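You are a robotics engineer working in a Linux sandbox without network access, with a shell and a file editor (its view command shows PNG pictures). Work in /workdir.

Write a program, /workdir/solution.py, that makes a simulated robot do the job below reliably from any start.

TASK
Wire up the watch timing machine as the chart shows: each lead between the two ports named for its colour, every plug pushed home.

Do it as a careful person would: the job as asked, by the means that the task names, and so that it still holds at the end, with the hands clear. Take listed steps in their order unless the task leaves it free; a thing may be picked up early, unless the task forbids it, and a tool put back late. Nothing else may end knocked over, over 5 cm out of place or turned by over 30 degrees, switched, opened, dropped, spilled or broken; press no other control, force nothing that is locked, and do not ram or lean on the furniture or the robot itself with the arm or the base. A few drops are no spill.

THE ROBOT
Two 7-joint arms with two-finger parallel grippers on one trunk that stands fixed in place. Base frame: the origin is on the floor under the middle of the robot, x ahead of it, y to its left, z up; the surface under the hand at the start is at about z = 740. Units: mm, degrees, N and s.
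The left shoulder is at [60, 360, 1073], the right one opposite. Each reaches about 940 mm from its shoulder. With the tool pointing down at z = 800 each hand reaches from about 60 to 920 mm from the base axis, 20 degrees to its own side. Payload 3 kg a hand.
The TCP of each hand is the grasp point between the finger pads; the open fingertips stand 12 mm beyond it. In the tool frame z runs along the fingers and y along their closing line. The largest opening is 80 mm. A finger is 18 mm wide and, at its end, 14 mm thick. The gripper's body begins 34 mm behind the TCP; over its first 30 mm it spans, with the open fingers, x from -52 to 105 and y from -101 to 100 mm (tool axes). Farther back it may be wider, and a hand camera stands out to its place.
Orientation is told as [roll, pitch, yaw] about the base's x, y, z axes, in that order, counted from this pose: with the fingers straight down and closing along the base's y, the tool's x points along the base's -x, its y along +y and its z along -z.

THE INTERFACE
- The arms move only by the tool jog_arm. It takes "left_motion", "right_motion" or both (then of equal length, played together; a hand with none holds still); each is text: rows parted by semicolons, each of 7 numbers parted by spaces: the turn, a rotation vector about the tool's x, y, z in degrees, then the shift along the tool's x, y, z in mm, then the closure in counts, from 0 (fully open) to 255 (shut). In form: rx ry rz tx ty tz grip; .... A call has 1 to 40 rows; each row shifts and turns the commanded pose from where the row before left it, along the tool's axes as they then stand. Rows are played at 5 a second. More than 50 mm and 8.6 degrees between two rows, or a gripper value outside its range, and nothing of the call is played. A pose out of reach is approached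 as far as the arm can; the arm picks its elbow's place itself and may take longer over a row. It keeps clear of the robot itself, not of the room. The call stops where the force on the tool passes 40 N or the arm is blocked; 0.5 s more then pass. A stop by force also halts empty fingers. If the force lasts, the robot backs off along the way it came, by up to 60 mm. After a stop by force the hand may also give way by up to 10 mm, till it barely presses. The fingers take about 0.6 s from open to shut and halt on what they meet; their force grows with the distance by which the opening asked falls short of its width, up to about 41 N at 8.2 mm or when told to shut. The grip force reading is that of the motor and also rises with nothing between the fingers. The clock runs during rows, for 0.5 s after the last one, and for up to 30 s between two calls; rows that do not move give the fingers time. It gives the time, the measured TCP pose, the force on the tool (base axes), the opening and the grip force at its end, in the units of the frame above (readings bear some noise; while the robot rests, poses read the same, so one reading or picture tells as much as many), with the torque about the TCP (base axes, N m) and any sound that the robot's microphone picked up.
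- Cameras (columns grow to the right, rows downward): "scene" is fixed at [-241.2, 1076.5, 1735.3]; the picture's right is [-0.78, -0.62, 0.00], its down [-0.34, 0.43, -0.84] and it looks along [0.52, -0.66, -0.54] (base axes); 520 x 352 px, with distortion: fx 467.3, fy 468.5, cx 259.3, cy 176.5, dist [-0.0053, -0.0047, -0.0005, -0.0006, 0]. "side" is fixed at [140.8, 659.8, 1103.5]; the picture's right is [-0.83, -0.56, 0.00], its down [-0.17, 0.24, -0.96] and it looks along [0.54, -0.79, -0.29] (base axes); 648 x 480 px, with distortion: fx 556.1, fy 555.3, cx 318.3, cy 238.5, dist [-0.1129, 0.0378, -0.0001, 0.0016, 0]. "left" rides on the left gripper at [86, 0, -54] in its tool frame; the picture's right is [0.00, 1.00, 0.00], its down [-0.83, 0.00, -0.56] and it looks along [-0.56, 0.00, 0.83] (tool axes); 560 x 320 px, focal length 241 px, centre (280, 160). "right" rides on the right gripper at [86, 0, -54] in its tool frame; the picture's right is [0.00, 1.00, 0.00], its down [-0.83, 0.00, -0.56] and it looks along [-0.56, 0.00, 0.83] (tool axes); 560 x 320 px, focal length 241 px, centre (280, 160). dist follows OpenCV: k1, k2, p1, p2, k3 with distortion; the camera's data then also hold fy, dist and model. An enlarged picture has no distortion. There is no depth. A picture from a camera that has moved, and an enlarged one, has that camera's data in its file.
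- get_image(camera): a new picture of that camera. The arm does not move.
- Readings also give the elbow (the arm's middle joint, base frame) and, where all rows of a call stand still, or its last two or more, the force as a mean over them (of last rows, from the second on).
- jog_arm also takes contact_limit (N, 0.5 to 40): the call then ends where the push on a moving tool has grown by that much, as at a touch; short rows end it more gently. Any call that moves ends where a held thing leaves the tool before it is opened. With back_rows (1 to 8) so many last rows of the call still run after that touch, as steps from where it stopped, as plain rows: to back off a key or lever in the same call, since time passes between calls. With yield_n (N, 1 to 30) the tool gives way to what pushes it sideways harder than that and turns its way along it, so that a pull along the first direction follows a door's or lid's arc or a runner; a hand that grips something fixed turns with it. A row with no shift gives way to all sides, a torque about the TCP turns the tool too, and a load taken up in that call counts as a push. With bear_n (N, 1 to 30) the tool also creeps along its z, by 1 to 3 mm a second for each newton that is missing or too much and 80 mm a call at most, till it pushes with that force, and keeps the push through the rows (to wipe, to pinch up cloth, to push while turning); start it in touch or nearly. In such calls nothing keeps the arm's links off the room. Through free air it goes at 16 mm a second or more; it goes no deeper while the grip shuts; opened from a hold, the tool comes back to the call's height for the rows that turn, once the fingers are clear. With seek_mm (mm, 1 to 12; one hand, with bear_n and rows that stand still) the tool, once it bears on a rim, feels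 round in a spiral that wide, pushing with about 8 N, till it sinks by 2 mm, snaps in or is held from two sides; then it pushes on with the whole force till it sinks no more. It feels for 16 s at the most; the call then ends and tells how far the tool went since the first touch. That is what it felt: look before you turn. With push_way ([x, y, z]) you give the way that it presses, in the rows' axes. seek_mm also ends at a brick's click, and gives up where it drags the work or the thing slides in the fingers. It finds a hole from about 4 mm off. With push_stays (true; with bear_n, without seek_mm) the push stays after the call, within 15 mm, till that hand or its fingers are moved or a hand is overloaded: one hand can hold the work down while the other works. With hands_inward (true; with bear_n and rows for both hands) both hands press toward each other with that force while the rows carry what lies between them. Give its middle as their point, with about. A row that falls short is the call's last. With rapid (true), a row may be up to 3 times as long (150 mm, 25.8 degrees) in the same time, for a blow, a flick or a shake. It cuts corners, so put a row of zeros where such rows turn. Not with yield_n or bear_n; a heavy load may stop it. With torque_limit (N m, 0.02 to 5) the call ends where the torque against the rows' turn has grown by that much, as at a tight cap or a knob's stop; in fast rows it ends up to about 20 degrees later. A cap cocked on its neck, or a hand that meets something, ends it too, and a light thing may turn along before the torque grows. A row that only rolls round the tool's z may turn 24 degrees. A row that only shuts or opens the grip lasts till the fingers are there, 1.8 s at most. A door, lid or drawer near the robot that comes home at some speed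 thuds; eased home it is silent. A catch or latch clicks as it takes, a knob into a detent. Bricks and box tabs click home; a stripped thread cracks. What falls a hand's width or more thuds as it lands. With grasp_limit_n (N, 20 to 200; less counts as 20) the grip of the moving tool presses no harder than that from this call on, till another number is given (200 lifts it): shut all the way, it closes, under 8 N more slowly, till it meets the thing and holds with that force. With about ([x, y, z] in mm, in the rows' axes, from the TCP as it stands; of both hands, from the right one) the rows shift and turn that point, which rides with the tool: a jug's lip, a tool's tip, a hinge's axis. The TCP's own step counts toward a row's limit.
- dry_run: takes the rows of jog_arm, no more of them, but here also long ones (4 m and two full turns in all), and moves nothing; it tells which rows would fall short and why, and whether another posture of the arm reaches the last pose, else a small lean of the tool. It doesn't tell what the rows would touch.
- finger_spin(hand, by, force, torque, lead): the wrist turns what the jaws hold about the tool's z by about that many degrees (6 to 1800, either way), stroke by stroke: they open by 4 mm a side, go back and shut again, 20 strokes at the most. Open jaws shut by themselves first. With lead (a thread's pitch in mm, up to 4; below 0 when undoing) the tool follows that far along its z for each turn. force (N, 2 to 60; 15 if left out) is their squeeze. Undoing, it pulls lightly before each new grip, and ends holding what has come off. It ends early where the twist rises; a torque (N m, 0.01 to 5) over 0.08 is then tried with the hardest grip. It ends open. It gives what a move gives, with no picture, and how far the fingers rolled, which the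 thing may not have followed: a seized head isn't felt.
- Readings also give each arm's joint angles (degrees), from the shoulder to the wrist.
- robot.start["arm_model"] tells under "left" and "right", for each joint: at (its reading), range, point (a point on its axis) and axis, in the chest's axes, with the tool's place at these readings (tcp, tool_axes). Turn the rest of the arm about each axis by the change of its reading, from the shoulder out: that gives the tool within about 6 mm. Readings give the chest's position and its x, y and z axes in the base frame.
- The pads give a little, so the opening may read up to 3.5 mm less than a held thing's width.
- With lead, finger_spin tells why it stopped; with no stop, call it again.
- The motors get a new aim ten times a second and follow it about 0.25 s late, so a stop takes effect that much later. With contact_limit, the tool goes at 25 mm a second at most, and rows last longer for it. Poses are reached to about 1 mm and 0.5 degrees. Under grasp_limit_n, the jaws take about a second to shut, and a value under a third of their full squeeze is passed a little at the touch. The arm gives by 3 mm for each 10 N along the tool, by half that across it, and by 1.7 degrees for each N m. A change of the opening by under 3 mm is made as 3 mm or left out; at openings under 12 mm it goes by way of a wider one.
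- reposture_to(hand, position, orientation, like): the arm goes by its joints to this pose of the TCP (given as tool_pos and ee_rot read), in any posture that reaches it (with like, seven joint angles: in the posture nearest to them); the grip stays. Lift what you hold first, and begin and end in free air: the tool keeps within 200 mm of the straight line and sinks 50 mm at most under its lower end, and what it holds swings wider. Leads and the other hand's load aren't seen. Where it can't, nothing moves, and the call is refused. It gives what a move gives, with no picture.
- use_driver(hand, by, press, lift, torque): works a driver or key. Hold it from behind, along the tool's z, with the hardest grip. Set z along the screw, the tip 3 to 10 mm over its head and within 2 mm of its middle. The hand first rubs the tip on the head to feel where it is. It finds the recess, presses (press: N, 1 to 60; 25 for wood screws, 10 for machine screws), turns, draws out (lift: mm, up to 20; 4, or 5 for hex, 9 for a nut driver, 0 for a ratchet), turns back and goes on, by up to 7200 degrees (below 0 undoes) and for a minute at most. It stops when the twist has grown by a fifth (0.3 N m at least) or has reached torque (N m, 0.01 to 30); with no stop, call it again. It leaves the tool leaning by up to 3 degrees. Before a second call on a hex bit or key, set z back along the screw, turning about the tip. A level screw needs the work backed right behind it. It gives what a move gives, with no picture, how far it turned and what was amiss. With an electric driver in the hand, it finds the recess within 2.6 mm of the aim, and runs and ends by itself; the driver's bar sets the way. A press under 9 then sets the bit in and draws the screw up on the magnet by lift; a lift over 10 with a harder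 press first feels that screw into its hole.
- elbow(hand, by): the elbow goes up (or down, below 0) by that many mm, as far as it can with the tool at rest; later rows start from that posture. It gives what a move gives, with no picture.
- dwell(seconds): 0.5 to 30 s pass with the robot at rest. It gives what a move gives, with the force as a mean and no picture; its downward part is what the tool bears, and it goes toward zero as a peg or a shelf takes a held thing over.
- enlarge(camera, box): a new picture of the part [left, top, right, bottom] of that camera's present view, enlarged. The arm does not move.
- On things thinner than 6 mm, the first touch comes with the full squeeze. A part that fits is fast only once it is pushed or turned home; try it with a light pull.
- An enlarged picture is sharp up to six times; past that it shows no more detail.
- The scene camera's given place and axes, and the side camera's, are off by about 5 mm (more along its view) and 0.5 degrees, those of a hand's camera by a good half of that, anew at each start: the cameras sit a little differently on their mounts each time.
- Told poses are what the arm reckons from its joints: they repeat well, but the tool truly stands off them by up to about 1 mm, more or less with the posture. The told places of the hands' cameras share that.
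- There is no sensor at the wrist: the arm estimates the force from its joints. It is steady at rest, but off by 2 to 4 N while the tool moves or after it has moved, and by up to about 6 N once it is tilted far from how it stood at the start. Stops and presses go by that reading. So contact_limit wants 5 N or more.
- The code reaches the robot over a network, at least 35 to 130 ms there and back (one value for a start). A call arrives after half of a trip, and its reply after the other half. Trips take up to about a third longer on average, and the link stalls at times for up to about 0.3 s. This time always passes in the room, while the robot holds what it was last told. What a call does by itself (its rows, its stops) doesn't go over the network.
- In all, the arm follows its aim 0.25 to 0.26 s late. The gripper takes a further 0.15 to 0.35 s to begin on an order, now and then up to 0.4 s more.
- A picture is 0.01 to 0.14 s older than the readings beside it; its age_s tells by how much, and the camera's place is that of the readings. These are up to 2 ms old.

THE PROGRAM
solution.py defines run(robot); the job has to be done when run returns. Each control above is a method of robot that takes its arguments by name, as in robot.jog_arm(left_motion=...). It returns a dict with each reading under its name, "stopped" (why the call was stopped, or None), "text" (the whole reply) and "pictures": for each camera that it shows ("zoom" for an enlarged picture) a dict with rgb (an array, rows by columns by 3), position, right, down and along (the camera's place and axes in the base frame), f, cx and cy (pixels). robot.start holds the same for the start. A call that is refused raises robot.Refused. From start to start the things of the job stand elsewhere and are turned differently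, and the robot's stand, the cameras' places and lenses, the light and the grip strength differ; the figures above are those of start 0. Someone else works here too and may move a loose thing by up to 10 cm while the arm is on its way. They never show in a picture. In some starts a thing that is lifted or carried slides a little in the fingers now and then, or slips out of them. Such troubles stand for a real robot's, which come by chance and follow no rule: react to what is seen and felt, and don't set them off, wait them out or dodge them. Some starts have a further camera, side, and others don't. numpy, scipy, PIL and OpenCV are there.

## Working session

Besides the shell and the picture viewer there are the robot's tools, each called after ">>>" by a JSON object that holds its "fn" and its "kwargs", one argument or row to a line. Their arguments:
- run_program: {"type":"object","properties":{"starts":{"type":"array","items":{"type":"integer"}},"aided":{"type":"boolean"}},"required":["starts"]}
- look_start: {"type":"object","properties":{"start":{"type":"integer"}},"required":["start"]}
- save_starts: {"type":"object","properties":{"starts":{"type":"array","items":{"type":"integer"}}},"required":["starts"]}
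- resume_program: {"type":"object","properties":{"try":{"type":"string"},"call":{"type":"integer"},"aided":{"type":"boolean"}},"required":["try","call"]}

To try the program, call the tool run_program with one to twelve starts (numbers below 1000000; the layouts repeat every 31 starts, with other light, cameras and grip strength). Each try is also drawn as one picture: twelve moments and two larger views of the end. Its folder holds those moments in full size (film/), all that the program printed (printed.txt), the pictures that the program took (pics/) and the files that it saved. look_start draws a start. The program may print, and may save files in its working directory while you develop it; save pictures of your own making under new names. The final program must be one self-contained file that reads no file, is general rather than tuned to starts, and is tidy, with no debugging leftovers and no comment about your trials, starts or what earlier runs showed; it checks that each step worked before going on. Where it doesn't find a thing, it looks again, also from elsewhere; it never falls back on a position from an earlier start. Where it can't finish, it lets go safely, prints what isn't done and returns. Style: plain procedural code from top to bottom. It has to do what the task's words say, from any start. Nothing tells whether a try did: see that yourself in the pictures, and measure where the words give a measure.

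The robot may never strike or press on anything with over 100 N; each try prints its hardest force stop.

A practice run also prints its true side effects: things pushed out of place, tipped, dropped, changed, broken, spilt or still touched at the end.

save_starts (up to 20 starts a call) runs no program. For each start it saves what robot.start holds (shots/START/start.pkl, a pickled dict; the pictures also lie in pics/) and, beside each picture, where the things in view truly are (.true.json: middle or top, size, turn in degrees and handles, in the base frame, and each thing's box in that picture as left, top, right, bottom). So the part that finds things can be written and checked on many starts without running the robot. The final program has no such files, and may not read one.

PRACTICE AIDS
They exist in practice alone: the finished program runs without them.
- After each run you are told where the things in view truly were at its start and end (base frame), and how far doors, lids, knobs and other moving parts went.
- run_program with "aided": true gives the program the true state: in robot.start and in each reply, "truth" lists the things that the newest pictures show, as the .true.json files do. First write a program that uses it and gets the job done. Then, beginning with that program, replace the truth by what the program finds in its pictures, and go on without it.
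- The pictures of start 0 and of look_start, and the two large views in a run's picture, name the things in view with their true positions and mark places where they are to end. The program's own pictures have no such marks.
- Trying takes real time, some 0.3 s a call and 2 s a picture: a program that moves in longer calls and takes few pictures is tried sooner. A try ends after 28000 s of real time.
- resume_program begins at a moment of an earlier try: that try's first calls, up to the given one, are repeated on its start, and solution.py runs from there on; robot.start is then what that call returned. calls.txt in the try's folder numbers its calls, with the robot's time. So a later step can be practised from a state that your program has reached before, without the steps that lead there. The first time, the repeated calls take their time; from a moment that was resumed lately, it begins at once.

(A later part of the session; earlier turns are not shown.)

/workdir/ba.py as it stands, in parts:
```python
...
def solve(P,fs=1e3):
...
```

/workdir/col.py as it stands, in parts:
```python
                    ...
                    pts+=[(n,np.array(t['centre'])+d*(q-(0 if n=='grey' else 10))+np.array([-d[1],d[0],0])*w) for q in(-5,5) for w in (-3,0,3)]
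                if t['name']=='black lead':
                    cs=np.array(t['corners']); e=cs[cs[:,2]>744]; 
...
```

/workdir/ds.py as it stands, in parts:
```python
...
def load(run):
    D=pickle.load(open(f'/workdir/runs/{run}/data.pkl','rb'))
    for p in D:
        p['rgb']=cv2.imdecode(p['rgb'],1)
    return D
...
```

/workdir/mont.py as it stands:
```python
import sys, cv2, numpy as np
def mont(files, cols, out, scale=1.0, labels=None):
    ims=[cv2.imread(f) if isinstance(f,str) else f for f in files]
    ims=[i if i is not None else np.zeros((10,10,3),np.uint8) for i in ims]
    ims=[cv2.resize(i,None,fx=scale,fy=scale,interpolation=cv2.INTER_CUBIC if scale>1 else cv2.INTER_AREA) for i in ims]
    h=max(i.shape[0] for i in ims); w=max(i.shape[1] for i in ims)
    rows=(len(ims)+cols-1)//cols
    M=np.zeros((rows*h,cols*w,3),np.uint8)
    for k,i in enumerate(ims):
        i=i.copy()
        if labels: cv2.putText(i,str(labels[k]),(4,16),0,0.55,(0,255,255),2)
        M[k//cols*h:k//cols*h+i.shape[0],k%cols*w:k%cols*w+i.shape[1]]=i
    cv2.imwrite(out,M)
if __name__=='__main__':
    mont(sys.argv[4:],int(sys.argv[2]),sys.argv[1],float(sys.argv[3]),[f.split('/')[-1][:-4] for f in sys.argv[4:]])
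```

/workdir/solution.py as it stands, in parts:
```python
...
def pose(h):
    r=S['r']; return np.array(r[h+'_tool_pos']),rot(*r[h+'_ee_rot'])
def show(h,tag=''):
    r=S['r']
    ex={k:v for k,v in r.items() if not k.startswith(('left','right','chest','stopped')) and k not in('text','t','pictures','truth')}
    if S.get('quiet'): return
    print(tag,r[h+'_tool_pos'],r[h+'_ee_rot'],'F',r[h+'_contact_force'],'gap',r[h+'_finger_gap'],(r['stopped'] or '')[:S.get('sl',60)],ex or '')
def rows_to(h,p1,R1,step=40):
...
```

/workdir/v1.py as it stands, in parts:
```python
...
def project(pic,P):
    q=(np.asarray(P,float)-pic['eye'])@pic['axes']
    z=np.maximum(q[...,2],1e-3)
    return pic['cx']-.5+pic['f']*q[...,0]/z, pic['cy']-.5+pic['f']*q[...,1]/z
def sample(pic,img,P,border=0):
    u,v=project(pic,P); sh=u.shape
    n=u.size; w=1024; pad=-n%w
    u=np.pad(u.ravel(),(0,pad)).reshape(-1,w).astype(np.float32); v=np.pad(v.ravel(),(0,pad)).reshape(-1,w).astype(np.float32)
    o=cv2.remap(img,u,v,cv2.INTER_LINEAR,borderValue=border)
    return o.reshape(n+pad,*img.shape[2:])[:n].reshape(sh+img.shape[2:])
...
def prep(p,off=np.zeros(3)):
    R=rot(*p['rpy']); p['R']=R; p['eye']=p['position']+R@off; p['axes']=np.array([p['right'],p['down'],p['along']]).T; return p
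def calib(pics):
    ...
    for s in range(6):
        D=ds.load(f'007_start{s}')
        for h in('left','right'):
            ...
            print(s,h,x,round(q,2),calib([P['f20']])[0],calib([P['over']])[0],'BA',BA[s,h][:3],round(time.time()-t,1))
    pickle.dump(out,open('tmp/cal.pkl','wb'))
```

View /workdir/tmp/a.png

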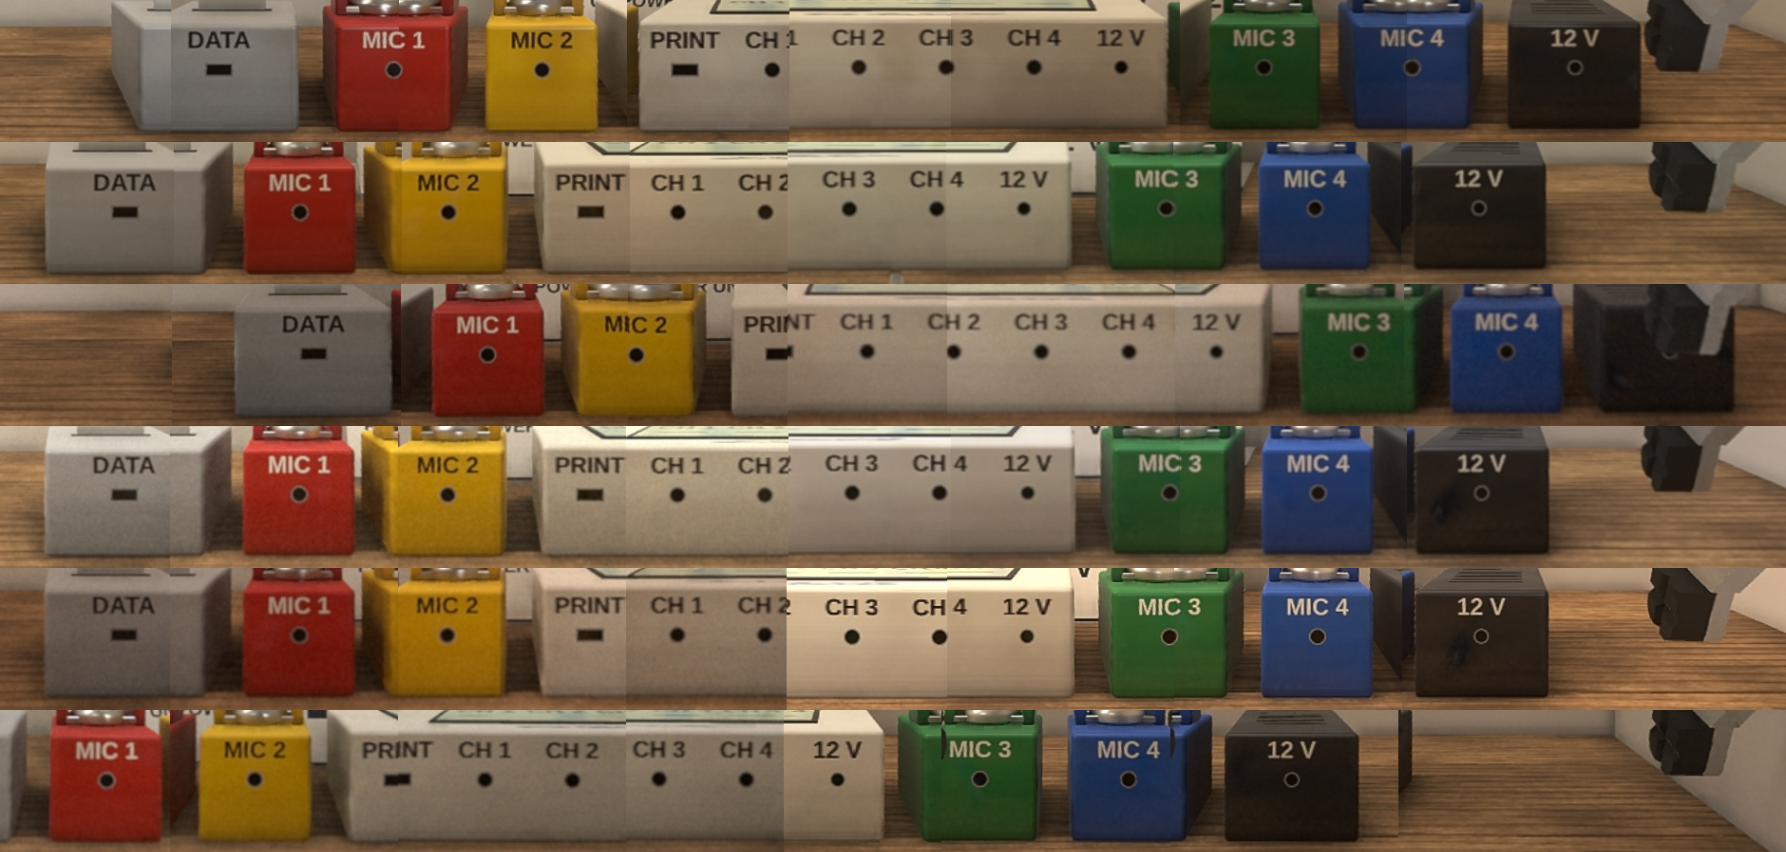

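```bash
cd /workdir; python3 - <<'E'
from v1 import *; import ds,pickle
from mont import mont
CAL=pickle.load(open('tmp/cal.pkl','rb')); ims={'j':[],'u':[],'d':[]}
for s in range(6):
    D=ds.load(f'007_start{s}')
    for p in D:
        if p['tag']!='fine': continue
        prep(p,CAL[s,p['hand']])
        L=[]
        for t in p['truth']:
            if 'plug' in t['name']: L.append(('u' if 'grey' in t['name'] else 'j',np.array(t['centre']),t['yaw']+90))
            if t['name']=='black lead':
                cs=np.array(t['corners']); e=cs[cs[:,2]>744]
                if len(e)==2:
                    d=e[0]-e[1]; a=np.degrees(np.arctan2(d[0],-d[1])); a=(a+90)%180-90; d=np.array([np.cos(np.radians(a)),np.sin(np.radians(a)),0])
                    L+=[('d',np.r_[q[:2],745.5]+24*d,a) for q in e]
        for k,c,a in L:
            d=np.array([np.cos(np.radians(a)),np.sin(np.radians(a)),0]); n=np.array([-d[1],d[0],0])
            u,v=project(p,c+np.outer([-40,36],d))
            if (u>20).all() and (u<540).all() and (v>0).all() and (v<320).all():
                W,Sx=np.meshgrid(np.arange(15,-15,-1/6),np.arange(-45,45,1/6),indexing='ij')
                im=sample(p,ds.bgr(p),c+Sx[...,None]*d+W[...,None]*n).copy()
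                for g in range(-40,45,10): cv2.line(im,((g+45)*6,0),((g+45)*6,25 if g else 45),(255,255,255))
                for g in (-7,0,7): cv2.line(im,(520,(g+15)*6),(540,(g+15)*6),(255,255,255))
                ob=np.degrees(np.arctan2((c-p['eye'])@d,p['eye'][2]-747)); cv2.putText(im,'%.0f'%ob,(5,170),0,.6,(255,255,255),2)
                ims[k].append((abs(ob),im))
print({k:len(v) for k,v in ims.items()})
o=[]
for k in 'jud': o+=([i for _,i in sorted(ims[k],key=lambda x:x[0])[:3]]+[np.zeros((10,10,3),np.uint8)]*3)[:3]
mont(o,3,'tmp/a.png',1)
E
```

```text
{'j': 33, 'u': 3, 'd': 4}
```

View /workdir/tmp/a.png

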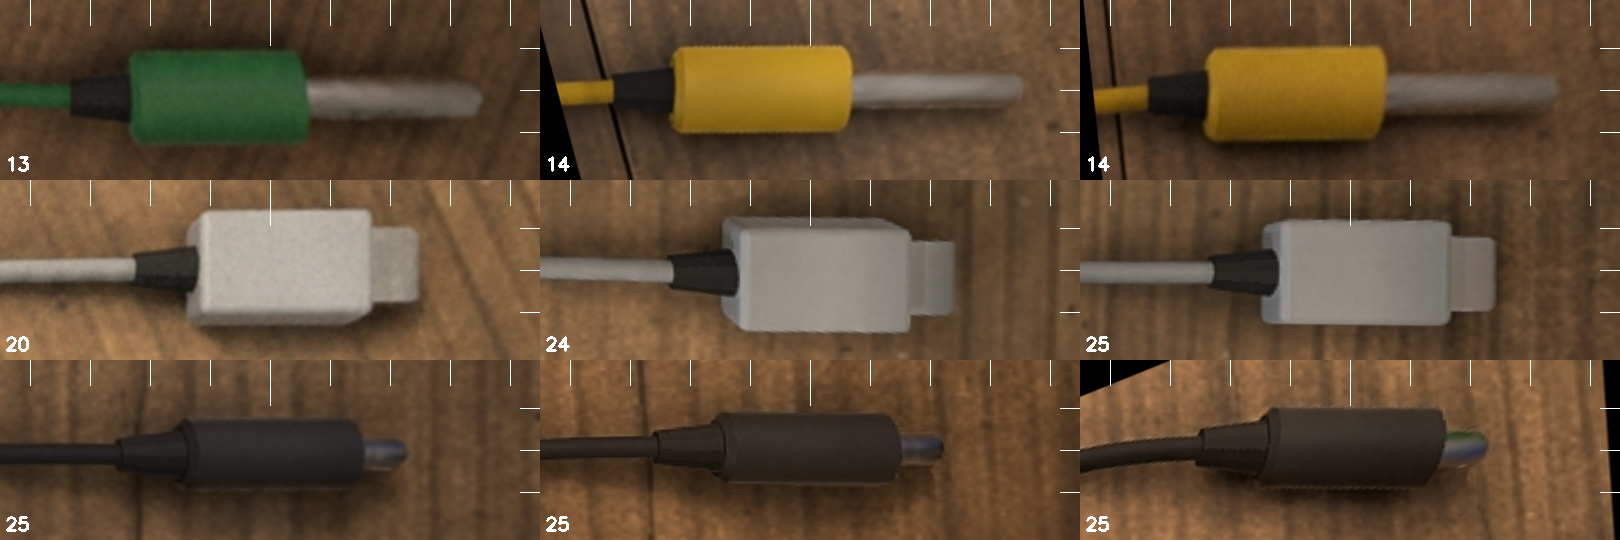

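```bash
cd /workdir; cat > core.py <<'E'
"""Wire up the watch timing machine: every lead between its two ports, every plug pushed home."""
import cv2
import numpy as np
from scipy.spatial.transform import Rotation

# The chart, in the order of work: the kind of plug on each lead and the two ports that it joins.
CHART = {
    'yellow': ('jack', ('MIC 2', 'CH 2')),
    'red': ('jack', ('MIC 1', 'CH 1')),
    'grey': ('flat', ('PRINTER', 'PRINT')),
    'blue': ('jack', ('CH 4', 'MIC 4')),
    'green': ('jack', ('CH 3', 'MIC 3')),
    'black': ('barrel', ('12 V', 'POWER UNIT')),
}
# How far each port lies to the left of the machine's middle, along the row of boxes (mm).
PORT_OFFSET = {'PRINTER': 360, 'MIC 1': 268, 'MIC 2': 190, 'PRINT': 115, 'CH 1': 69, 'CH 2': 23,
               'CH 3': -23, 'CH 4': -69, '12 V': -115, 'MIC 3': -190, 'MIC 4': -268, 'POWER UNIT': -354}
STAND_COLOUR = {'MIC 1': 'red', 'MIC 2': 'yellow', 'MIC 3': 'green', 'MIC 4': 'blue'}
PORT_HEIGHT = 34.0
BOX_HEIGHT = 80.0
# Half width and half height of a plug's body, the length of its pin, and the half sizes of its hole.
PLUG = {
    'jack': {'wide': 7.0, 'high': 7.0, 'pin': 30.0, 'hole': (3.6, 3.6)},
    'flat': {'wide': 8.5, 'high': 5.0, 'pin': 9.0, 'hole': (6.5, 2.8)},
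    'barrel': {'wide': 5.5, 'high': 5.5, 'pin': 9.5, 'hole': (3.15, 3.15)},
}
BODY = 14.0  # half the length of a plug's body
SIDE = {'left': 1, 'right': -1}
LEAN = 12.0  # the fingers lean forward by this much, which keeps the hand above the boxes
UP = np.array([0.0, 0.0, 1.0])

state = {}


# ---------------------------------------------------------------- geometry

def orient(lean=0.0, yaw=0.0):
    """Tool axes for fingers that lean forward by `lean` and face along `yaw`."""
    return axes_of([0.0, -lean, yaw])


def axes_of(rpy):
    return Rotation.from_euler('xyz', rpy, degrees=True).as_matrix() @ np.diag([-1.0, 1.0, -1.0])


def ahead(yaw):
    a = np.radians(yaw)
    return np.stack([np.cos(a), np.sin(a), 0 * a], -1)


def wrap(angle):
    return (angle + 180.0) % 360.0 - 180.0


def grid(*axes):
    return np.stack(np.meshgrid(*axes, indexing='ij'), -1)


def pairs(*axes):
    return grid(*axes).reshape(-1, len(axes)).astype(float)


def best_fit(score, guess, span, first=7, levels=5):
    """Coarse to fine search for the parameters, within guess +- span, that score highest."""
    best, span = np.array(guess, float), np.array(span, float)
    counts = np.broadcast_to(first, best.shape)
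    for _ in range(levels):
        trials = best + pairs(*[np.linspace(-s, s, n) for s, n in zip(span, counts)])
        scores = score(trials)
        best = trials[scores.argmax()]
        span, counts = span * 2.0 / (counts - 1), np.full(best.shape, 5)
    return best, float(scores.max())


# ---------------------------------------------------------------- motion

def pose(hand):
    reply = state['reply']
    return np.array(reply[hand + '_tool_pos']), axes_of(reply[hand + '_ee_rot'])


def force(hand):
    return np.array(state['reply'][hand + '_contact_force'])


def gap(hand):
    return state['reply'][hand + '_finger_gap']


def row_text(hand, turn=(0, 0, 0), shift=(0, 0, 0)):
    closure = round(255 * (1 - state['opening'][hand] / 80))
    return ' '.join('%.3f' % v for v in (*turn, *shift)) + ' %d' % closure


def rows_to(hand, place, axes, step):
    here, facing = state['aim'][hand]
    turn = Rotation.from_matrix(facing.T @ axes).as_rotvec(degrees=True)
    count = int(max(1, np.ceil(np.linalg.norm(place - here) / step), np.ceil(np.linalg.norm(turn) / 6)))
    rows = []
    for _ in range(count):
        rows.append(row_text(hand, turn / count, facing.T @ (place - here) / count))
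        facing = facing @ Rotation.from_rotvec(turn / count, degrees=True).as_matrix()
    state['aim'][hand] = (place, axes)
    return rows


def play(hand, rows, **options):
    """Play rows; True if they ran to their end."""
    for first in range(0, len(rows), 40):
        reply = state['robot'].jog_arm(**{hand + '_motion': ';'.join(rows[first:first + 40])}, **options)
        state['reply'] = reply
        state['heard'] += str(reply.get('heard', ''))
        if reply['stopped']:
            state['aim'][hand] = (pose(hand)[0], state['aim'][hand][1])
            return False
    return True


def move(hand, place, axes=None, step=40.0, rest=0, **options):
    """Move straight to a pose; True if nothing stopped the hand."""
    axes = state['aim'][hand][1] if axes is None else axes
    return play(hand, rows_to(hand, np.array(place, float), axes, step) + [row_text(hand)] * rest, **options)


def nudge(hand, by, **options):
    return move(hand, state['aim'][hand][0] + by, **options)


def settle_at(hand, place, axes, **options):
    """Move to a pose in free air and take out what error is left."""
    if not move(hand, place, axes, rest=2, **options):
        return False
    for _ in range(2):
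        here, facing = pose(hand)
        miss = np.linalg.norm(here - place)
        twist = np.degrees(Rotation.from_matrix(facing.T @ axes).magnitude())
        if miss < 0.7 and twist < 0.5 or miss > 15:
            break
        state['aim'][hand] = (here, facing)
        move(hand, place, axes, rest=2)
    return np.linalg.norm(pose(hand)[0] - place) < 3


def set_opening(hand, opening):
    state['opening'][hand] = opening
    play(hand, [row_text(hand)])


def travel(hand, place, axes):
    """Take an empty hand to a pose by way of the free air above the boxes."""
    here = state['aim'][hand][0]
    safe = state['table'] + BOX_HEIGHT + 25
    if here[2] < safe - 1:
        move(hand, [here[0], here[1], safe])
    if place[2] < safe:
        move(hand, [place[0], place[1], safe], axes)
    return settle_at(hand, np.array(place, float), axes)


def park(hand):
    move(hand, [520, SIDE[hand] * 400, state['table'] + 220], orient())


def other(hand):
    return 'left' if hand == 'right' else 'right'


def stretch(hand, place):
    return np.hypot(place[0] - 60, place[1] - SIDE[hand] * 360)


def hand_for(*places):
    return min(SIDE, key=lambda hand: max(stretch(hand, place) for place in places))


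# ---------------------------------------------------------------- pictures

def snap(hand, box=None):
    """A picture from a hand's camera, whole or enlarged, with the camera's corrected place."""
    if box is None:
        reply = state['robot'].get_image(camera=hand)
    else:
        reply = state['robot'].enlarge(camera=hand, box=[int(round(v)) for v in box])
    pic = dict(reply['pictures'][hand if box is None else 'zoom'])
    pic['tcp'], pic['tool'] = pose(hand)
    pic['eye'] = np.array(pic['position']) + pic['tool'] @ state['mount'][hand]
    pic['axes'] = np.array([pic['right'], pic['down'], pic['along']]).T
    return pic


def project(pic, points):
    q = (np.asarray(points, float) - pic['eye']) @ pic['axes']
    depth = np.maximum(q[..., 2], 1e-3)
    return pic['cx'] - 0.5 + pic['f'] * q[..., 0] / depth, pic['cy'] - 0.5 + pic['f'] * q[..., 1] / depth


def sample(pic, image, points):
    """The values of an image at the places where points of the room are seen; 0 outside it."""
    u, v = project(pic, points)
    u_rows, v_rows = (np.pad(c.ravel(), (0, -c.size % 1024)).reshape(-1, 1024).astype(np.float32) for c in (u, v))
    values = cv2.remap(image, u_rows, v_rows, cv2.INTER_LINEAR)
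    return values.reshape(-1, *image.shape[2:])[:u.size].reshape(u.shape + image.shape[2:])


def on_level(pic, z):
    """For each pixel, the point at height z that it looks at."""
    v, u = np.indices(pic['rgb'].shape[:2]) + 0.5
    rays = np.stack([(u - pic['cx']) / pic['f'], (v - pic['cy']) / pic['f'], np.ones(u.shape)], -1) @ pic['axes'].T
    return pic['eye'] + rays * ((z - pic['eye'][2]) / np.minimum(rays[..., 2], -1e-3))[..., None]


def blur(image, sigma):
    return cv2.GaussianBlur(np.asarray(image, np.float32), (0, 0), sigma)


def brightness(pic, sigma):
    return blur(np.log(pic['rgb'].mean(2) + 12.0), sigma)


def ramp(value, low, high):
    return np.clip((value - low) / (high - low), 0, 1).astype(np.float32)


def add_colours(pic):
    """Rate each pixel for each lead's colour, judged against the wood of the bench."""
    rgb = blur(pic['rgb'], 0.8) + 4
    ground = on_level(pic, state['table'])
    bench = (ground[..., 0] < state['row'][0] - 10) & (np.abs(ground[..., 1]) < 560)
    if bench.mean() < 0.1:
        bench[:] = True
    a, b = np.log(rgb[..., 0] / rgb[..., 1]), np.log(rgb[..., 2] / rgb[..., 1])
    a, b = a - np.median(a[bench]), b - np.median(b[bench])
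    light = np.log(rgb.mean(2))
    wood = (np.hypot(a, b) < 0.12) & bench
    reach = 10 * pic['f'] / (pic['eye'][2] - state['table'])
    light -= (blur(light * wood, reach) + 0.02 * np.median(light[bench])) / (blur(wood, reach) + 0.02)
    cold = 0.8 * b - 0.6 * a
    maps = {'red': ramp(a, 0.2, 0.5) * ramp(b, -0.4, -0.2),
            'yellow': ramp(-b, 0.25, 0.6) * ramp(a, -0.4, -0.25),
            'green': ramp(-a, 0.25, 0.55) * ramp(-b - 0.3 * a, 0.0, 0.2),
            'blue': ramp(cold, 0.5, 0.75) * ramp(b, 0.25, 0.45)}
    plain = 1 - np.max(list(maps.values()), 0)
    maps['grey'] = plain * ramp(cold, 0.12, 0.28) * ramp(light, -0.25, 0.0)
    maps['black'] = plain * ramp(2 * cold - light, 0.5, 0.9) * ramp(-light, 0.15, 0.35)
    pic['colour'] = maps
    return pic


def calibrate(hand):
    """Find how the camera sits on the hand from the edges of the pads on the open fingers."""
    state['mount'][hand] = np.zeros(3)
    pic = snap(hand, [130, 150, 430, 320])
    light = brightness(pic, 1.5)
    half = gap(hand) / 2
    edge = np.concatenate([np.linspace([9, half + 9.4, -4.5], [9, half + 9.4, 6], 8),
                           np.linspace([7, half + 7.9, -6.1], [-1, half + 7.9, -6.1], 8)])

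    def score(mounts):
        total = 0
        for side in (1, -1):
            for outward in (1, -1):
                points = (edge + [0, 0.4 * outward, 0]) * [1, side, 1]
                seen = (points - mounts[:, None]) @ pic['tool'].T + pic['tcp']
                total = total + outward * sample(pic, light, seen).mean(1) / 2
        return total

    mount, contrast = best_fit(score, [0, 0, 0], [12, 8, 12], (35, 25, 35))
    if contrast > 0.2:
        state['mount'][hand] = mount
    return contrast > 0.2


# ---------------------------------------------------------------- the row of boxes and its ports

def row_point(row, along, height, before=0.0):
    """A point `along` the row to the left, `height` over the bench and `before` the boxes' fronts."""
    row = np.asarray(row, float)
    return (row * [1, 1, 0] + ahead(row[..., 2] + 90) * np.asarray(along)[..., None]
            - ahead(row[..., 2]) * np.asarray(before)[..., None] + UP * (state['table'] + np.asarray(height))[..., None])


def port_place(port):
    return row_point(state['row'], PORT_OFFSET[port], PORT_HEIGHT)


def before_boxes(points):
    return (row_point(state['row'], 0, 0) - points) @ ahead(state['row'][2])


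def find_row(pics):
    """Place the row roughly by the coloured fronts of the microphone stands."""
    front = pairs(np.linspace(-25, 25, 5), [4, 14, 24])
    foot = pairs(np.linspace(-25, 25, 5), [4, 10])
    flank = pairs([-38, 38], [4, 10, 16])

    def score(rows):
        rows, total = rows[:, None], 0
        for port, colour in STAND_COLOUR.items():
            at, seen = PORT_OFFSET[port], 0
            for pic in pics:
                own = pic['colour'][colour]
                seen = np.maximum(seen, sample(pic, own, row_point(rows, at + front[:, 0], front[:, 1])).mean(1)
                                  - sample(pic, own, row_point(rows, at + foot[:, 0], 0, foot[:, 1])).mean(1)
                                  - sample(pic, own, row_point(rows, at + flank[:, 0], flank[:, 1])).mean(1) / 2)
            total = total + seen / 4
        return total

    return best_fit(score, [760, -40, 0], [96, 260, 9], (25, 53, 7), 4)


def find_hole(pic, kind, guess, span):
    """The middle of a port's hole, on the boxes' front plane near `guess`, and its contrast."""
    turn = np.radians(np.arange(24) * 15 - 37.5)
    out = np.stack([np.cos(turn), np.sin(turn)], 1)
    if kind == 'flat':
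        rim = out / np.abs(out).max(1, keepdims=True) * PLUG[kind]['hole']
        out = np.sign(out) * (np.abs(out) > 0.707)
    else:
        rim = out * PLUG[kind]['hole']
    face = np.array([ahead(state['row'][2] + 90), UP])
    light = brightness(pic, max(0.7, 0.2 * pic['f'] / np.linalg.norm(guess - pic['eye'])))

    def score(shifts):
        outer, inner = (sample(pic, light, guess + (shifts[:, None] + rim + out * by) @ face) for by in (0.4, -0.5))
        quarters = np.where(outer * inner > 0, outer - inner, 0).reshape(len(shifts), 4, 6).mean(2)
        return (quarters.mean(1) + quarters.min(1)) / 2

    shift, contrast = best_fit(score, [0, 0], span, [int(4 * s) + 1 for s in span])
    return guess + shift @ face, contrast


def measure_row():
    """Find the row, then fix it and the bench's height from ports seen from above and from ahead."""
    pics = look_over(600)
    row, quality = find_row(pics)
    if quality < 0.45:
        row, quality = find_row(look_over(500) + look_over(660))
    if quality < 0.45:
        return False
    state['row'] = row
    seen = []
    for port in ('MIC 1', 'MIC 2', 'MIC 3', 'MIC 4'):
        guess = port_place(port)
        hand = hand_for(guess)
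        park(other(hand))
        lines, sums = np.zeros((3, 3)), np.zeros(3)
        for back, rise, lean in ((30, 85, 5), (85, 50, 25)):
            travel(hand, guess - back * ahead(row[2]) + rise * UP, orient(lean, row[2]))
            pic = zoom_on(hand, guess, 3)
            hole, contrast = find_hole(pic, 'jack', guess, (10, 8))
            if contrast > 0.15:
                ray = (hole - pic['eye']) / np.linalg.norm(hole - pic['eye'])
                across = np.eye(3) - np.outer(ray, ray)
                lines, sums = lines + across, sums + across @ pic['eye']
        if np.linalg.eigvalsh(lines)[0] > 0.02:
            seen.append([PORT_OFFSET[port], *np.linalg.solve(lines, sums)])
    seen = np.array(seen)
    if len(seen) < 3:
        return False
    slope, middle = np.polyfit(seen[:, 0], seen[:, 1:3], 1)
    state['row'] = np.array([*middle, np.degrees(np.arctan2(-slope[0], slope[1]))])
    state['table'] = np.median(seen[:, 3]) - PORT_HEIGHT
    return True


def zoom_on(hand, point, times):
    """An enlarged picture round a point of the room."""
    tcp, tool = pose(hand)
    q = tool.T @ (point - tcp) - [86, 0, -54] - state['mount'][hand]
    depth = q @ [-0.56, 0, 0.83]
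    half = np.array([280, 160]) / times
    middle = np.array([280, 160]) + 241 * np.array([q[1], q @ [-0.83, 0, -0.56]]) / depth
    middle = np.clip(middle, half, np.array([560, 320]) - half)
    return snap(hand, [*(middle - half), *(middle + half)])


def look_over(x, y=190):
    """A picture of the bench from each hand, with its camera over x."""
    for hand in sorted(SIDE, key=lambda h: SIDE[h] * pose(h)[0][1]):
        travel(hand, [x + 75, SIDE[hand] * y, state['table'] + 175], orient(-8))
    return [add_colours(snap(hand)) for hand in SIDE]


# ---------------------------------------------------------------- loose plugs

def plug_score(pic, colour, poses, z):
    """How well plugs at poses (x, y, yaw), with their axes at height z, match the picture."""
    kind = CHART[colour][0]
    size = PLUG[kind]
    middle = np.column_stack([poses[:, :2], np.full(len(poses), z)])
    along, across = ahead(poses[:, 2]), ahead(poses[:, 2] + 90)
    slant = (middle - pic['eye']) / (pic['eye'][2] - z)
    long = BODY + 0.7 * size['high'] * np.abs((slant * along).sum(1))
    sideways = np.abs((slant * across).sum(1))
    wide = size['wide'] + size['high'] * sideways if kind == 'flat' else size['wide'] * np.hypot(1, sideways)

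    def mean(shade, lengths, widths, beyond=0.0, beside=0.0):
        s, w = pairs(lengths, widths).T
        s, w = s * long[:, None] + np.sign(s) * beyond, w * wide[:, None] + np.sign(w) * beside
        points = middle[:, None] + s[..., None] * along[:, None] + w[..., None] * across[:, None]
        return sample(pic, pic['colour'][shade], points).mean(1)

    length, ends = np.linspace(-0.8, 0.8, 7), [-1] if kind == 'flat' else [-1, 1]
    fill = mean(colour, length, [-0.5, 0, 0.5]) - mean(colour, length, [-1, 1], beside=3)
    sides = mean(colour, length, [-1, 1], beside=-1) - mean(colour, length, [-1, 1], beside=1)
    caps = mean(colour, ends, [-0.75, 0.75], beyond=-1.5) - mean(colour, ends, [-0.75, 0.75], beyond=1.5)
    tail = np.minimum(mean('black', [-1.3, -1.45, -1.6], [0]) - mean('black', [1.9, 2.0, 2.1], [0]) / 2,
                      mean(colour, [-1.9, -2.0, -2.1], [0]) + 0.4)
    return 0.35 * fill + 0.2 * sides + 0.2 * caps + 0.25 * tail


def find_plugs(pic, colour):
    """The plugs of one colour that lie on the bench in a picture."""
    size = PLUG[CHART[colour][0]]
    z = state['table'] + size['high']
    xs = np.arange(pic['eye'][0] - 150, state['row'][0] + 30)
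    ys = np.arange(pic['eye'][1] - 320, pic['eye'][1] + 320)
    points = grid(xs, ys, [z])[:, :, 0]
    thick = blur(sample(pic, pic['colour'][colour], points) * (before_boxes(points) > 3), 0.6 * size['wide'])
    plugs = []
    for _ in range(8):
        peak = points.reshape(-1, 3)[thick.argmax()]
        if thick.max() < 0.45:
            break
        thick[np.linalg.norm(points - peak, axis=2) < 13] = 0
        fit, quality = best_fit(lambda poses: plug_score(pic, colour, poses, z),
                                [peak[0], peak[1], 0], [9, 9, 180], (10, 10, 37))
        place = np.array([fit[0], fit[1], z])
        if quality > 0.5 and before_boxes(place) > 4 and not shows_seated(pic, colour, place):
            plugs.append({'colour': colour, 'place': place, 'yaw': wrap(fit[2]), 'quality': quality, 'pic': pic})
    return distinct(plugs, 'quality')


def distinct(plugs, key):
    kept = []
    for plug in sorted(plugs, key=lambda p: -p[key]):
        if all(np.linalg.norm(plug['place'] - k['place']) > 13 for k in kept if k['colour'] == plug['colour']):
            kept.append(plug)
    return kept


def shows_seated(pic, colour, place):
    """Whether what seems to lie at `place` is a plug of that colour that sits in its port."""
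    for port in CHART[colour][1]:
        if port in state['done']:
            ray = port_place(port) - BODY * ahead(state['row'][2]) - pic['eye']
            if np.linalg.norm(pic['eye'] + ray * (place[2] - pic['eye'][2]) / ray[2] - place) < 20:
                return True
    return False


def clutter(plug):
    """The area (mm2) of leads and plugs where the fingers would come down beside a plug."""
    pic, wide = plug['pic'], PLUG[CHART[plug['colour']][0]]['wide']
    frame = np.array([ahead(plug['yaw']), ahead(plug['yaw'] + 90)])
    offsets = grid(np.arange(-20, 20, 0.5), np.arange(-36, 36, 0.5))
    points = plug['place'] - 3 * UP + offsets @ frame
    under = (offsets[..., 0] > -14) & (offsets[..., 0] < 9) & (np.abs(offsets[..., 1]) < wide + 20)
    found = np.zeros(under.shape, bool)
    for colour, shade in pic['colour'].items():
        there = (sample(pic, shade, points) > 0.5).astype(np.uint8)
        if colour in ('black', 'grey'):
            there = cv2.morphologyEx(there, cv2.MORPH_OPEN, np.ones((5, 5), np.uint8))
        own = colour in (plug['colour'], 'black', 'grey')
        found |= (there > 0) & (np.abs(offsets[..., 1]) > (wide + 4 if own else 0))
    return (found & under).sum() / 4


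def open_ports(colour):
    return [port for port in CHART[colour][1] if port not in state['done']]


def survey():
    """All loose plugs in sight, looking from more places while none is found."""
    wanted = [colour for colour in CHART if open_ports(colour)]
    plugs = []
    for x, y in ((600, 190), (600, 380), (470, 190), (470, 380), (660, 130), (340, 250)):
        for pic in look_over(x, y):
            for colour in wanted:
                for plug in find_plugs(pic, colour):
                    plug['trust'] = plug['quality'] - np.linalg.norm(plug['place'] - pic['eye']) / 1000
                    plugs.append(plug)
        if plugs:
            break
    return distinct(plugs, 'trust')


def choose(plugs):
    """The plug to take next and its port."""
    choices = []
    for plug in plugs:
        colour = plug['colour']
        ports = open_ports(colour)
        mates = [p['place'][1] for p in plugs if p['colour'] == colour and p is not plug]
        divide = np.mean(mates or [port_place(port)[1] for port in ports])
        port = ports[0] if plug['place'][1] > divide else ports[-1]
        cost = (list(CHART).index(colour) + 10 * (clutter(plug) > 10) + 4 * state['tries'][colour]
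                + np.linalg.norm(plug['place'] - port_place(port)) / 1000)
        choices.append((cost, plug, port))
    return min(choices, key=lambda choice: choice[0])[1:]


def look_closely(hand, plug):
    """The same plug as seen from close by, or None."""
    place = plug['place']
    travel(hand, [place[0] + 35, place[1], state['table'] + 115], orient())
    near = find_plugs(add_colours(zoom_on(hand, place, 2)), plug['colour'])
    near = [p for p in near if np.linalg.norm(p['place'] - place) < 25]
    return min(near, key=lambda p: np.linalg.norm(p['place'] - place), default=None)


# ---------------------------------------------------------------- taking a plug

def clears_boxes(place, axes):
    corners = np.array([[x, y, -34] for x in (-31, 31) for y in (-102, 102)]
                       + [[108, y, -34] for y in (-20, 20)] + [[x, y, 12] for x in (-9, 9) for y in (-32, 32)])
    return before_boxes(place + corners @ axes.T).min() > 4


def pick(hand, plug):
    """Grip a plug by its body and lift it; returns its middle and its direction in the tool's axes."""
    size = PLUG[CHART[plug['colour']][0]]
    for yaw in np.linspace(plug['yaw'], state['row'][2], 40):
        axes = orient(LEAN, yaw)
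        spot = plug['place'] - 2.5 * ahead(plug['yaw'])
        place = spot - axes[:, 2] * (state['table'] + 14.4 - spot[2]) / -axes[2, 2]
        if clears_boxes(place, axes):
            break
    askew = np.radians(abs(yaw - plug['yaw']))
    state['opening'][hand] = 2 * size['wide'] / np.cos(askew) + 18 * np.tan(askew) + 9
    move(hand, place - 45 * axes[:, 2], axes)
    settle_at(hand, place - 12 * axes[:, 2], axes)
    if move(hand, place - 3.5 * UP, step=2.5, contact_limit=5):
        return None
    touch = pose(hand)[0][2]
    state['touch'] = touch - place[2]
    if touch > place[2] + 1.6:
        return None
    move(hand, [place[0], place[1], touch + 0.9], rest=1)
    set_opening(hand, 0)
    if abs(gap(hand) - (2 * size['wide'] - 1)) > 1.5:
        return None
    tcp, tool = pose(hand)
    middle = spot + 2.5 * ahead(yaw)
    middle[2] = touch - 13.6 + size['high']
    held = tool.T @ (middle - tcp) * [1, 0, 1], tool.T @ ahead(yaw) * [1, 0, 1]
    nudge(hand, 48 * UP, step=15)
    return held


def let_go(hand):
    set_opening(hand, min(80, gap(hand) + 9))
    nudge(hand, 60 * UP, step=20)


# ---------------------------------------------------------------- plugging in

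def pose_for(held, kind, tip):
    """The tool's pose that puts the held plug's tip at `tip`, square to the boxes' fronts."""
    middle, direction = held
    axes = orient(np.degrees(np.arctan2(direction[2], -direction[0])), state['row'][2])
    return tip - axes @ (middle + direction * (BODY + PLUG[kind]['pin'])), axes


def plug_in(hand, colour, port, held):
    kind = CHART[colour][0]
    inward = ahead(state['row'][2])
    hole = port_place(port)
    place, axes = pose_for(held, kind, hole - 28 * inward)
    move(hand, [place[0], place[1], state['aim'][hand][0][2]], axes, step=15)
    settle_at(hand, place, axes)
    pic = snap(hand, [210, 230, 350, 320])
    state['inhand'] = pic
    hole, contrast = find_hole(pic, kind, hole, (5, 4))
    state['hole'] = hole - port_place(port), contrast
    settle_at(hand, *pose_for(held, kind, hole - 3 * inward))
    home = pose_for(held, kind, hole + PLUG[kind]['pin'] * inward)[0]
    state['heard'] = ''
    state['push'] = []
    for limit in (8, 14, 20, 28):
        move(hand, home + 12 * inward, step=2, contact_limit=limit)
        short = (home - pose(hand)[0]) @ inward
        state['push'].append((round(short, 1), state['heard']))
        if 'snap' in state['heard']:
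            break
        if short > PLUG[kind]['pin'] - 2 and limit > 10:
            break
    return 'snap' in state['heard']


def run(robot):
    state.update(robot=robot, reply=robot.start, table=740.0, row=np.array([760.0, 0.0, 0.0]), heard='',
                 opening=dict.fromkeys(SIDE, 80.0), mount=dict.fromkeys(SIDE, np.zeros(3)), done=set(),
                 tries=dict.fromkeys(CHART, 0))
    state['aim'] = {hand: pose(hand) for hand in SIDE}
    for hand in SIDE:
        park(hand)
        calibrate(hand)
    if not measure_row():
        print('Not done: the row of boxes was not found.')
        return
    for _ in range(20):
        if len(state['done']) == len(PORT_OFFSET):
            break
        plugs = survey()
        if not plugs:
            break
        plug, port = choose(plugs)
        colour = plug['colour']
        hand = hand_for(plug['place'], port_place(port))
        park(other(hand))
        plug = look_closely(hand, plug)
        held = plug and pick(hand, plug)
        if held and plug_in(hand, colour, port, held):
            state['done'].add(port)
        else:
            state['tries'][colour] += 1
            if held:
                nudge(hand, [-50, 0, 0])
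                nudge(hand, [0, 0, -25])
        if plug:
            let_go(hand)
        state['opening'][hand] = 80
    for hand in SIDE:
        park(hand)
    print('Not done:', set(PORT_OFFSET) - state['done'])
E
cat > wrap.py <<'E'


# ======== development wrapper
import pickle as _pk, time as _tm, traceback as _tb
np.set_printoptions(precision=1,suppress=True,linewidth=170)
_D=[]; _L=open('log.txt','w')
def _log(*a): print('[%d %.0fs]'%(_N[0],state['reply']['t']),*a,file=_L,flush=True)
_N=[0]
def _wrap(name,after):
    f=globals().get(name)
    if f is None: return
    def g(*a,**k):
        r=f(*a,**k); after(r,*a,**k); return r
    globals()[name]=g
def _keep(p,hand,box=None):
    import sys
    q={k:v for k,v in p.items() if k!='rgb'}; q['rgb']=cv2.imencode('.png',p['rgb'])[1]
    fr=sys._getframe(2); names=[]
    while fr and len(names)<4:
        if fr.f_code.co_name not in('g','zoom_on','<listcomp>'): names.append(fr.f_code.co_name)
        fr=fr.f_back
    q.update(hand=hand,tag=names[0],tags=names,n=_N[0],row=state['row'].copy(),table=state['table'],done=set(state['done']),truth=_T[0],gap=gap(hand),job=dict(_J)); p['id']=len(_D); _D.append(q)
_T=[None]; _J={}
def _truth(colour,near):
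    L=[t for t in (_T[0] or []) if t['name']==colour+' plug']
    if not L: return None
    t=min(L,key=lambda t:np.linalg.norm(np.array(t['centre'])-near))
    a=t['yaw']+90; return np.array(t['centre'])-(0 if colour=='grey' else 10)*ahead(a),wrap(a),t['tilt']
def _ch(r,plugs):
    if not r: _log('choose none'); return
    _J.clear(); _J.update(colour=r[0]['colour'],port=r[1]); _log('=== choose',r[0]['colour'],r[1],r[0]['place'],'%.0f'%r[0]['yaw'],'of',len(plugs),'/',12-len(state['done']),'pic',r[0]['pic']['id'])
def _lc(r,hand,plug):
    if r is None: _log('close: NONE'); return
    t=_truth(r['colour'],r['place']); _log('close',hand,r['place'],'%.1f q%.2f'%(r['yaw'],r['quality']),'clutter',clutter(r),'pic',r['pic']['id'],'err',t and (r['place']-t[0],round(r['yaw']-t[1]),t[2]))
def _pick(r,hand,plug,*a,**k): _J['held']=r; _log('pick',r,'touch',state.pop('touch',None),'gap',gap(hand))
_wrap('snap',_keep)
_wrap('calibrate',lambda r,h:_log('mount',h,r,state['mount'][h]))
_wrap('find_row',lambda r,p:_log('row0',r))
_wrap('measure_row',lambda r:_log('row',r,state['row'],round(state['table'],1)))
_wrap('choose',_ch); _wrap('look_closely',_lc); _wrap('pick',_pick)
_wrap('plug_in',lambda r,h,c,p,*a:_log('plug_in',r,'hole',state.pop('hole',None),state.pop('push',None),'gap',gap(h),'F',force(h),'pic',len(_D)-1))
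try: exec(_EXTRA)
except NameError: pass
_run=run
class _Proxy:
    def __init__(s,r): s._r=r
    def __getattr__(s,k):
        v=getattr(s._r,k)
        if k in('start','Refused'): return v
        def f(**kw):
            r=v(**kw); _N[0]+=1
            if k in('get_image','enlarge'): _T[0]=r.get('truth')
            if r.get('stopped') and 'contact_limit' not in kw: _log('STOP',k,r['stopped'][:150])
            if r.get('heard') and r['heard']!='snap': _log('HEARD',r['heard'])
            return r
        return f
def run(robot):
    t=_tm.time()
    try: _run(_Proxy(robot))
    except Exception: _log(_tb.format_exc()); raise
    finally:
        _log('END done',len(state['done']),'real %.0f'%(_tm.time()-t))
        _pk.dump(_D,open('data.pkl','wb'))
E
cat core.py wrap.py > solution.py; python3 - <<'E'
import core as c, ds, pickle, numpy as np, time
np.set_printoptions(precision=1,suppress=True,linewidth=170)
CAL=pickle.load(open('tmp/cal.pkl','rb'))
from v1 import prep
for s in range(6):
    D=[prep(p,CAL[s,p['hand']]) for p in ds.load(f'007_start{s}')]
    c.state.update(table=740.,row=np.array([760.,0,0]),done=set())
    P=[c.add_colours(p) for p in D if p['tag']=='over']; t=time.time()
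    row,q=c.find_row(P); print(s,row,round(q,2),round(time.time()-t,1)); c.state['row']=np.array([770,row[1],0])
    for tag in('over','fine'):
        E=[];t=time.time();ex=[]
        for p in D:
            if p['tag']!=tag: continue
            c.add_colours(p)
            for col in c.CHART:
                for g in c.find_plugs(p,col):
                    T=[(np.array(t['centre'])-(0 if col=='grey' else 10)*c.ahead(t['yaw']+90),t['yaw']+90) for t in p['truth'] if t['name']==col+' plug']
                    T=[t for t in T if np.linalg.norm(t[0]-g['place'])<15]
                    if T: E.append([*(g['place']-T[0][0])[:2],c.wrap(g['yaw']-T[0][1]),g['quality']*10])
                    else: ex.append(f"{col}{g['place'][:2].round()}{g['yaw']:.0f} q{g['quality']:.2f}")
        E=np.array(E); print('  ',tag,len(E),'mean',E.mean(0),'max',np.abs(E[:,:3]).max(0),'minq',E[:,3].min().round(1),*ex,round(time.time()-t,1))
E
```

```text
0 [771.   -95.     0.38] 0.87 0.2
   over 11 mean [ 2.75 -0.42  0.16  7.95] max [6.3  1.29 5.5 ] minq 6.4 black[ 645. -419.]34 q0.79 black[ 702. -506.]34 q0.75 2.2
   fine 10 mean [ 1.52 -0.33 -0.59  8.86] max [  3.34   1.08 179.75] minq 7.0 1.9
1 [773.   -43.75   0.75] 0.99 0.2
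   over 14 mean [ 3.27 -0.12  0.04  8.01] max [9.05 2.21 6.5 ] minq 6.5 black[ 669. -325.]34 q0.85 black[ 610. -239.]34 q0.81 2.3
   fine 9 mean [ 1.34 -0.11 18.6   8.86] max [  2.35   1.23 169.75] minq 5.2 black[ 670. -324.]34 q0.83 black[ 658. -331.]-156 q0.67 1.6
2 [ 771.   -142.5     0.38] 0.89 0.2
   over 10 mean [ 3.04 -0.23  0.38  7.59] max [5.98 1.43 4.  ] minq 6.6 black[ 727. -478.]-19 q0.83 2.3
   fine 12 mean [ 1.57 -1.05 -0.48  9.19] max [4.24 5.07 6.38] minq 5.9 grey[731. 462.]9 q0.65 grey[748. 467.]91 q0.51 2.1
3 [774.   -42.5    0.38] 0.99 0.2
   over 13 mean [ 3.55 -0.91  0.05  7.69] max [7.99 3.13 4.38] minq 6.4 black[ 710. -471.]0 q0.86 black[ 709. -366.]0 q0.86 1.9
   fine 12 mean [ 2.48 -0.75  0.9   8.97] max [7.89 3.48 8.12] minq 6.1 black[684. 386.]-24 q0.54 black[ 710. -367.]0 q0.92 black[ 653. -369.]-176 q0.53 2.1
4 [773.   -46.25   0.38] 1.0 0.2
   over 13 mean [2.76 0.14 0.43 8.04] max [6.03 3.31 6.75] minq 6.4 black[ 720. -274.]-5 q0.86 black[ 714. -377.]-4 q0.85 1.8
   fine 7 mean [ 1.87  0.22 26.04  9.4 ] max [  2.7    0.75 179.25] minq 7.4 black[ 721. -273.]-6 q0.97 black[ 706. -271.]165 q0.70 black[ 656. -271.]-174 q0.53 black[ 671. -275.]-171 q0.51 black[ 713. -377.]-4 q0.96 black[ 722. -273.]-4 q0.84 black[ 696. -377.]-172 q0.69 black[ 703. -271.]159 q0.64 black[ 658. -281.]-161 q0.57 1.8
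5 [773.    53.75   0.  ] 0.98 0.1
   over 13 mean [2.27 1.81 0.64 8.13] max [6.15 4.22 5.38] minq 6.7 black[ 674. -357.]3 q0.90 black[ 665. -253.]4 q0.82 1.9
   fine 8 mean [ 0.92  1.   -0.88  9.  ] max [1.89 2.82 3.12] minq 6.8 black[ 667. -253.]4 q0.93 black[ 651. -255.]-162 q0.67 black[ 674. -357.]4 q0.97 black[ 656. -357.]169 q0.72 1.5
```

>>> {"fn": "run_program", "kwargs": {
  "starts": [0,3],
  "aided": true
}}

```text
start 0: the program crashed; ended at 762 s after 531 calls; force stops 2, the hardest at 40 N; side effects: none; picture: runs/008_start0/film.png
truly, at the start (base frame, mm): grey lead middle [590.0, 261.0, 742.0]; grey plug middle [710.0, 315.0, 745.0], turned -89.0 degrees; grey plug middle [711.0, 211.0, 745.0], turned -89.0 degrees; red lead middle [502.0, 88.0, 742.0]; red plug middle [628.0, 111.0, 747.0], turned -98.0 degrees; red plug middle [616.0, 32.0, 747.0], turned -98.0 degrees; yellow lead middle [589.0, -23.0, 742.0]; yellow plug middle [714.0, 3.0, 747.0], turned -97.0 degrees; yellow plug middle [704.0, -77.0, 747.0], turned -97.0 degrees; green lead middle [555.0, -139.0, 743.0]; green plug middle [684.0, -124.0, 747.0], turned -96.0 degrees; green plug middle [663.0, -199.0, 747.0], turned -104.0 degrees; blue lead middle [547.0, -208.0, 742.0]; blue plug middle [668.0, -164.0, 747.0], turned -87.0 degrees; blue plug middle [668.0, -245.0, 747.0], turned -89.0 degrees; black lead middle [571.0, -528.0, 742.0]
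truly, at the end (base frame, mm): grey lead middle [653.0, 146.0, 752.0]; grey plug middle [755.0, 265.0, 774.0], turned -90.0 degrees; grey plug middle [755.0, 20.0, 773.0], turned -90.0 degrees; red lead middle [656.0, 74.0, 754.0]; red plug middle [766.0, 173.0, 774.0], turned -90.0 degrees; red plug middle [766.0, -26.0, 774.0], turned -90.0 degrees; yellow lead middle [651.0, 8.0, 756.0]; yellow plug middle [766.0, 95.0, 774.0], turned -90.0 degrees; yellow plug middle [766.0, -72.0, 774.0], turned -90.0 degrees; green lead middle [651.0, -200.0, 756.0]; green plug middle [766.0, -118.0, 774.0], turned -90.0 degrees; green plug middle [766.0, -285.0, 774.0], turned -90.0 degrees; blue lead middle [655.0, -263.0, 755.0]; blue plug middle [766.0, -164.0, 774.0], turned -90.0 degrees; blue plug middle [766.0, -363.0, 774.0], turned -90.0 degrees; black lead middle [615.0, -495.0, 750.0]
Traceback (most recent call last):
  File "solution.py", line 685, in run
    try: _run(_Proxy(robot))
         ~~~~^^^^^^^^^^^^^^^
  File "solution.py", line 613, in run
    held = plug and pick(hand, plug)
                    ~~~~^^^^^^^^^^^^
  File "solution.py", line 639, in g
    r=f(*a,**k); after(r,*a,**k); return r
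  File "solution.py", line 531, in pick
    move(hand, place - 45 * axes[:, 2], axes)
    ~~~~^^^^^^^^^^^^^^^^^^^^^^^^^^^^^^^^^^^^^
  File "solution.py", line 122, in move
    return play(hand, rows_to(hand, np.array(place, float), axes, step) + [row_text(hand)] * rest, **options)
  File "solution.py", line 110, in play
    reply = state['robot'].jog_arm(**{hand + '_motion': ';'.join(rows[first:first + 40])}, **options)
  File "solution.py", line 677, in f
    r=v(**kw); _N[0]+=1
Refused: 281.0 is not a number from 0 to 255

start 3: the program ran to its end; ended at 757 s after 541 calls; force stops 0; side effects: none; picture: runs/008_start3/film.png
truly, at the start (base frame, mm): grey lead middle [577.0, 380.0, 742.0]; grey plug middle [708.0, 377.0, 745.0], turned -115.0 degrees; grey plug middle [665.0, 283.0, 745.0], turned -115.0 degrees; red lead middle [529.0, 150.0, 742.0]; red plug middle [648.0, 199.0, 747.0], turned -86.0 degrees; red plug middle [653.0, 119.0, 747.0], turned -86.0 degrees; yellow lead middle [571.0, 43.0, 742.0]; yellow plug middle [698.0, 51.0, 747.0], turned -105.0 degrees; yellow plug middle [678.0, -26.0, 747.0], turned -105.0 degrees; green lead middle [576.0, -95.0, 742.0]; green plug middle [703.0, -83.0, 747.0], turned -103.0 degrees; green plug middle [685.0, -161.0, 747.0], turned -103.0 degrees; blue lead middle [570.0, -210.0, 742.0]; blue plug middle [697.0, -208.0, 747.0], turned -107.0 degrees; blue plug middle [674.0, -285.0, 747.0], turned -107.0 degrees; black lead middle [587.0, -420.0, 742.0]
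truly, at the end (base frame, mm): grey lead middle [650.0, 195.0, 754.0]; grey plug middle [756.0, 315.0, 774.0], turned -90.0 degrees; grey plug middle [755.0, 70.0, 773.0], turned -90.0 degrees; red lead middle [656.0, 122.0, 753.0]; red plug middle [766.0, 223.0, 774.0], turned -90.0 degrees; red plug middle [766.0, 24.0, 774.0], turned -90.0 degrees; yellow lead middle [621.0, -6.0, 749.0]; yellow plug middle [705.0, 60.0, 747.0], turned -87.0 degrees; yellow plug middle [766.0, -22.0, 774.0], turned -90.0 degrees; green lead middle [626.0, -128.0, 749.0]; green plug middle [766.0, -68.0, 774.0], turned -90.0 degrees; green plug middle [712.0, -233.0, 747.0], turned -105.0 degrees; blue lead middle [655.0, -214.0, 755.0]; blue plug middle [766.0, -114.0, 774.0], turned -90.0 degrees; blue plug middle [766.0, -313.0, 774.0], turned -90.0 degrees; black lead middle [664.0, -295.0, 761.0]
Not done: {'MIC 3', 'MIC 2'}
```

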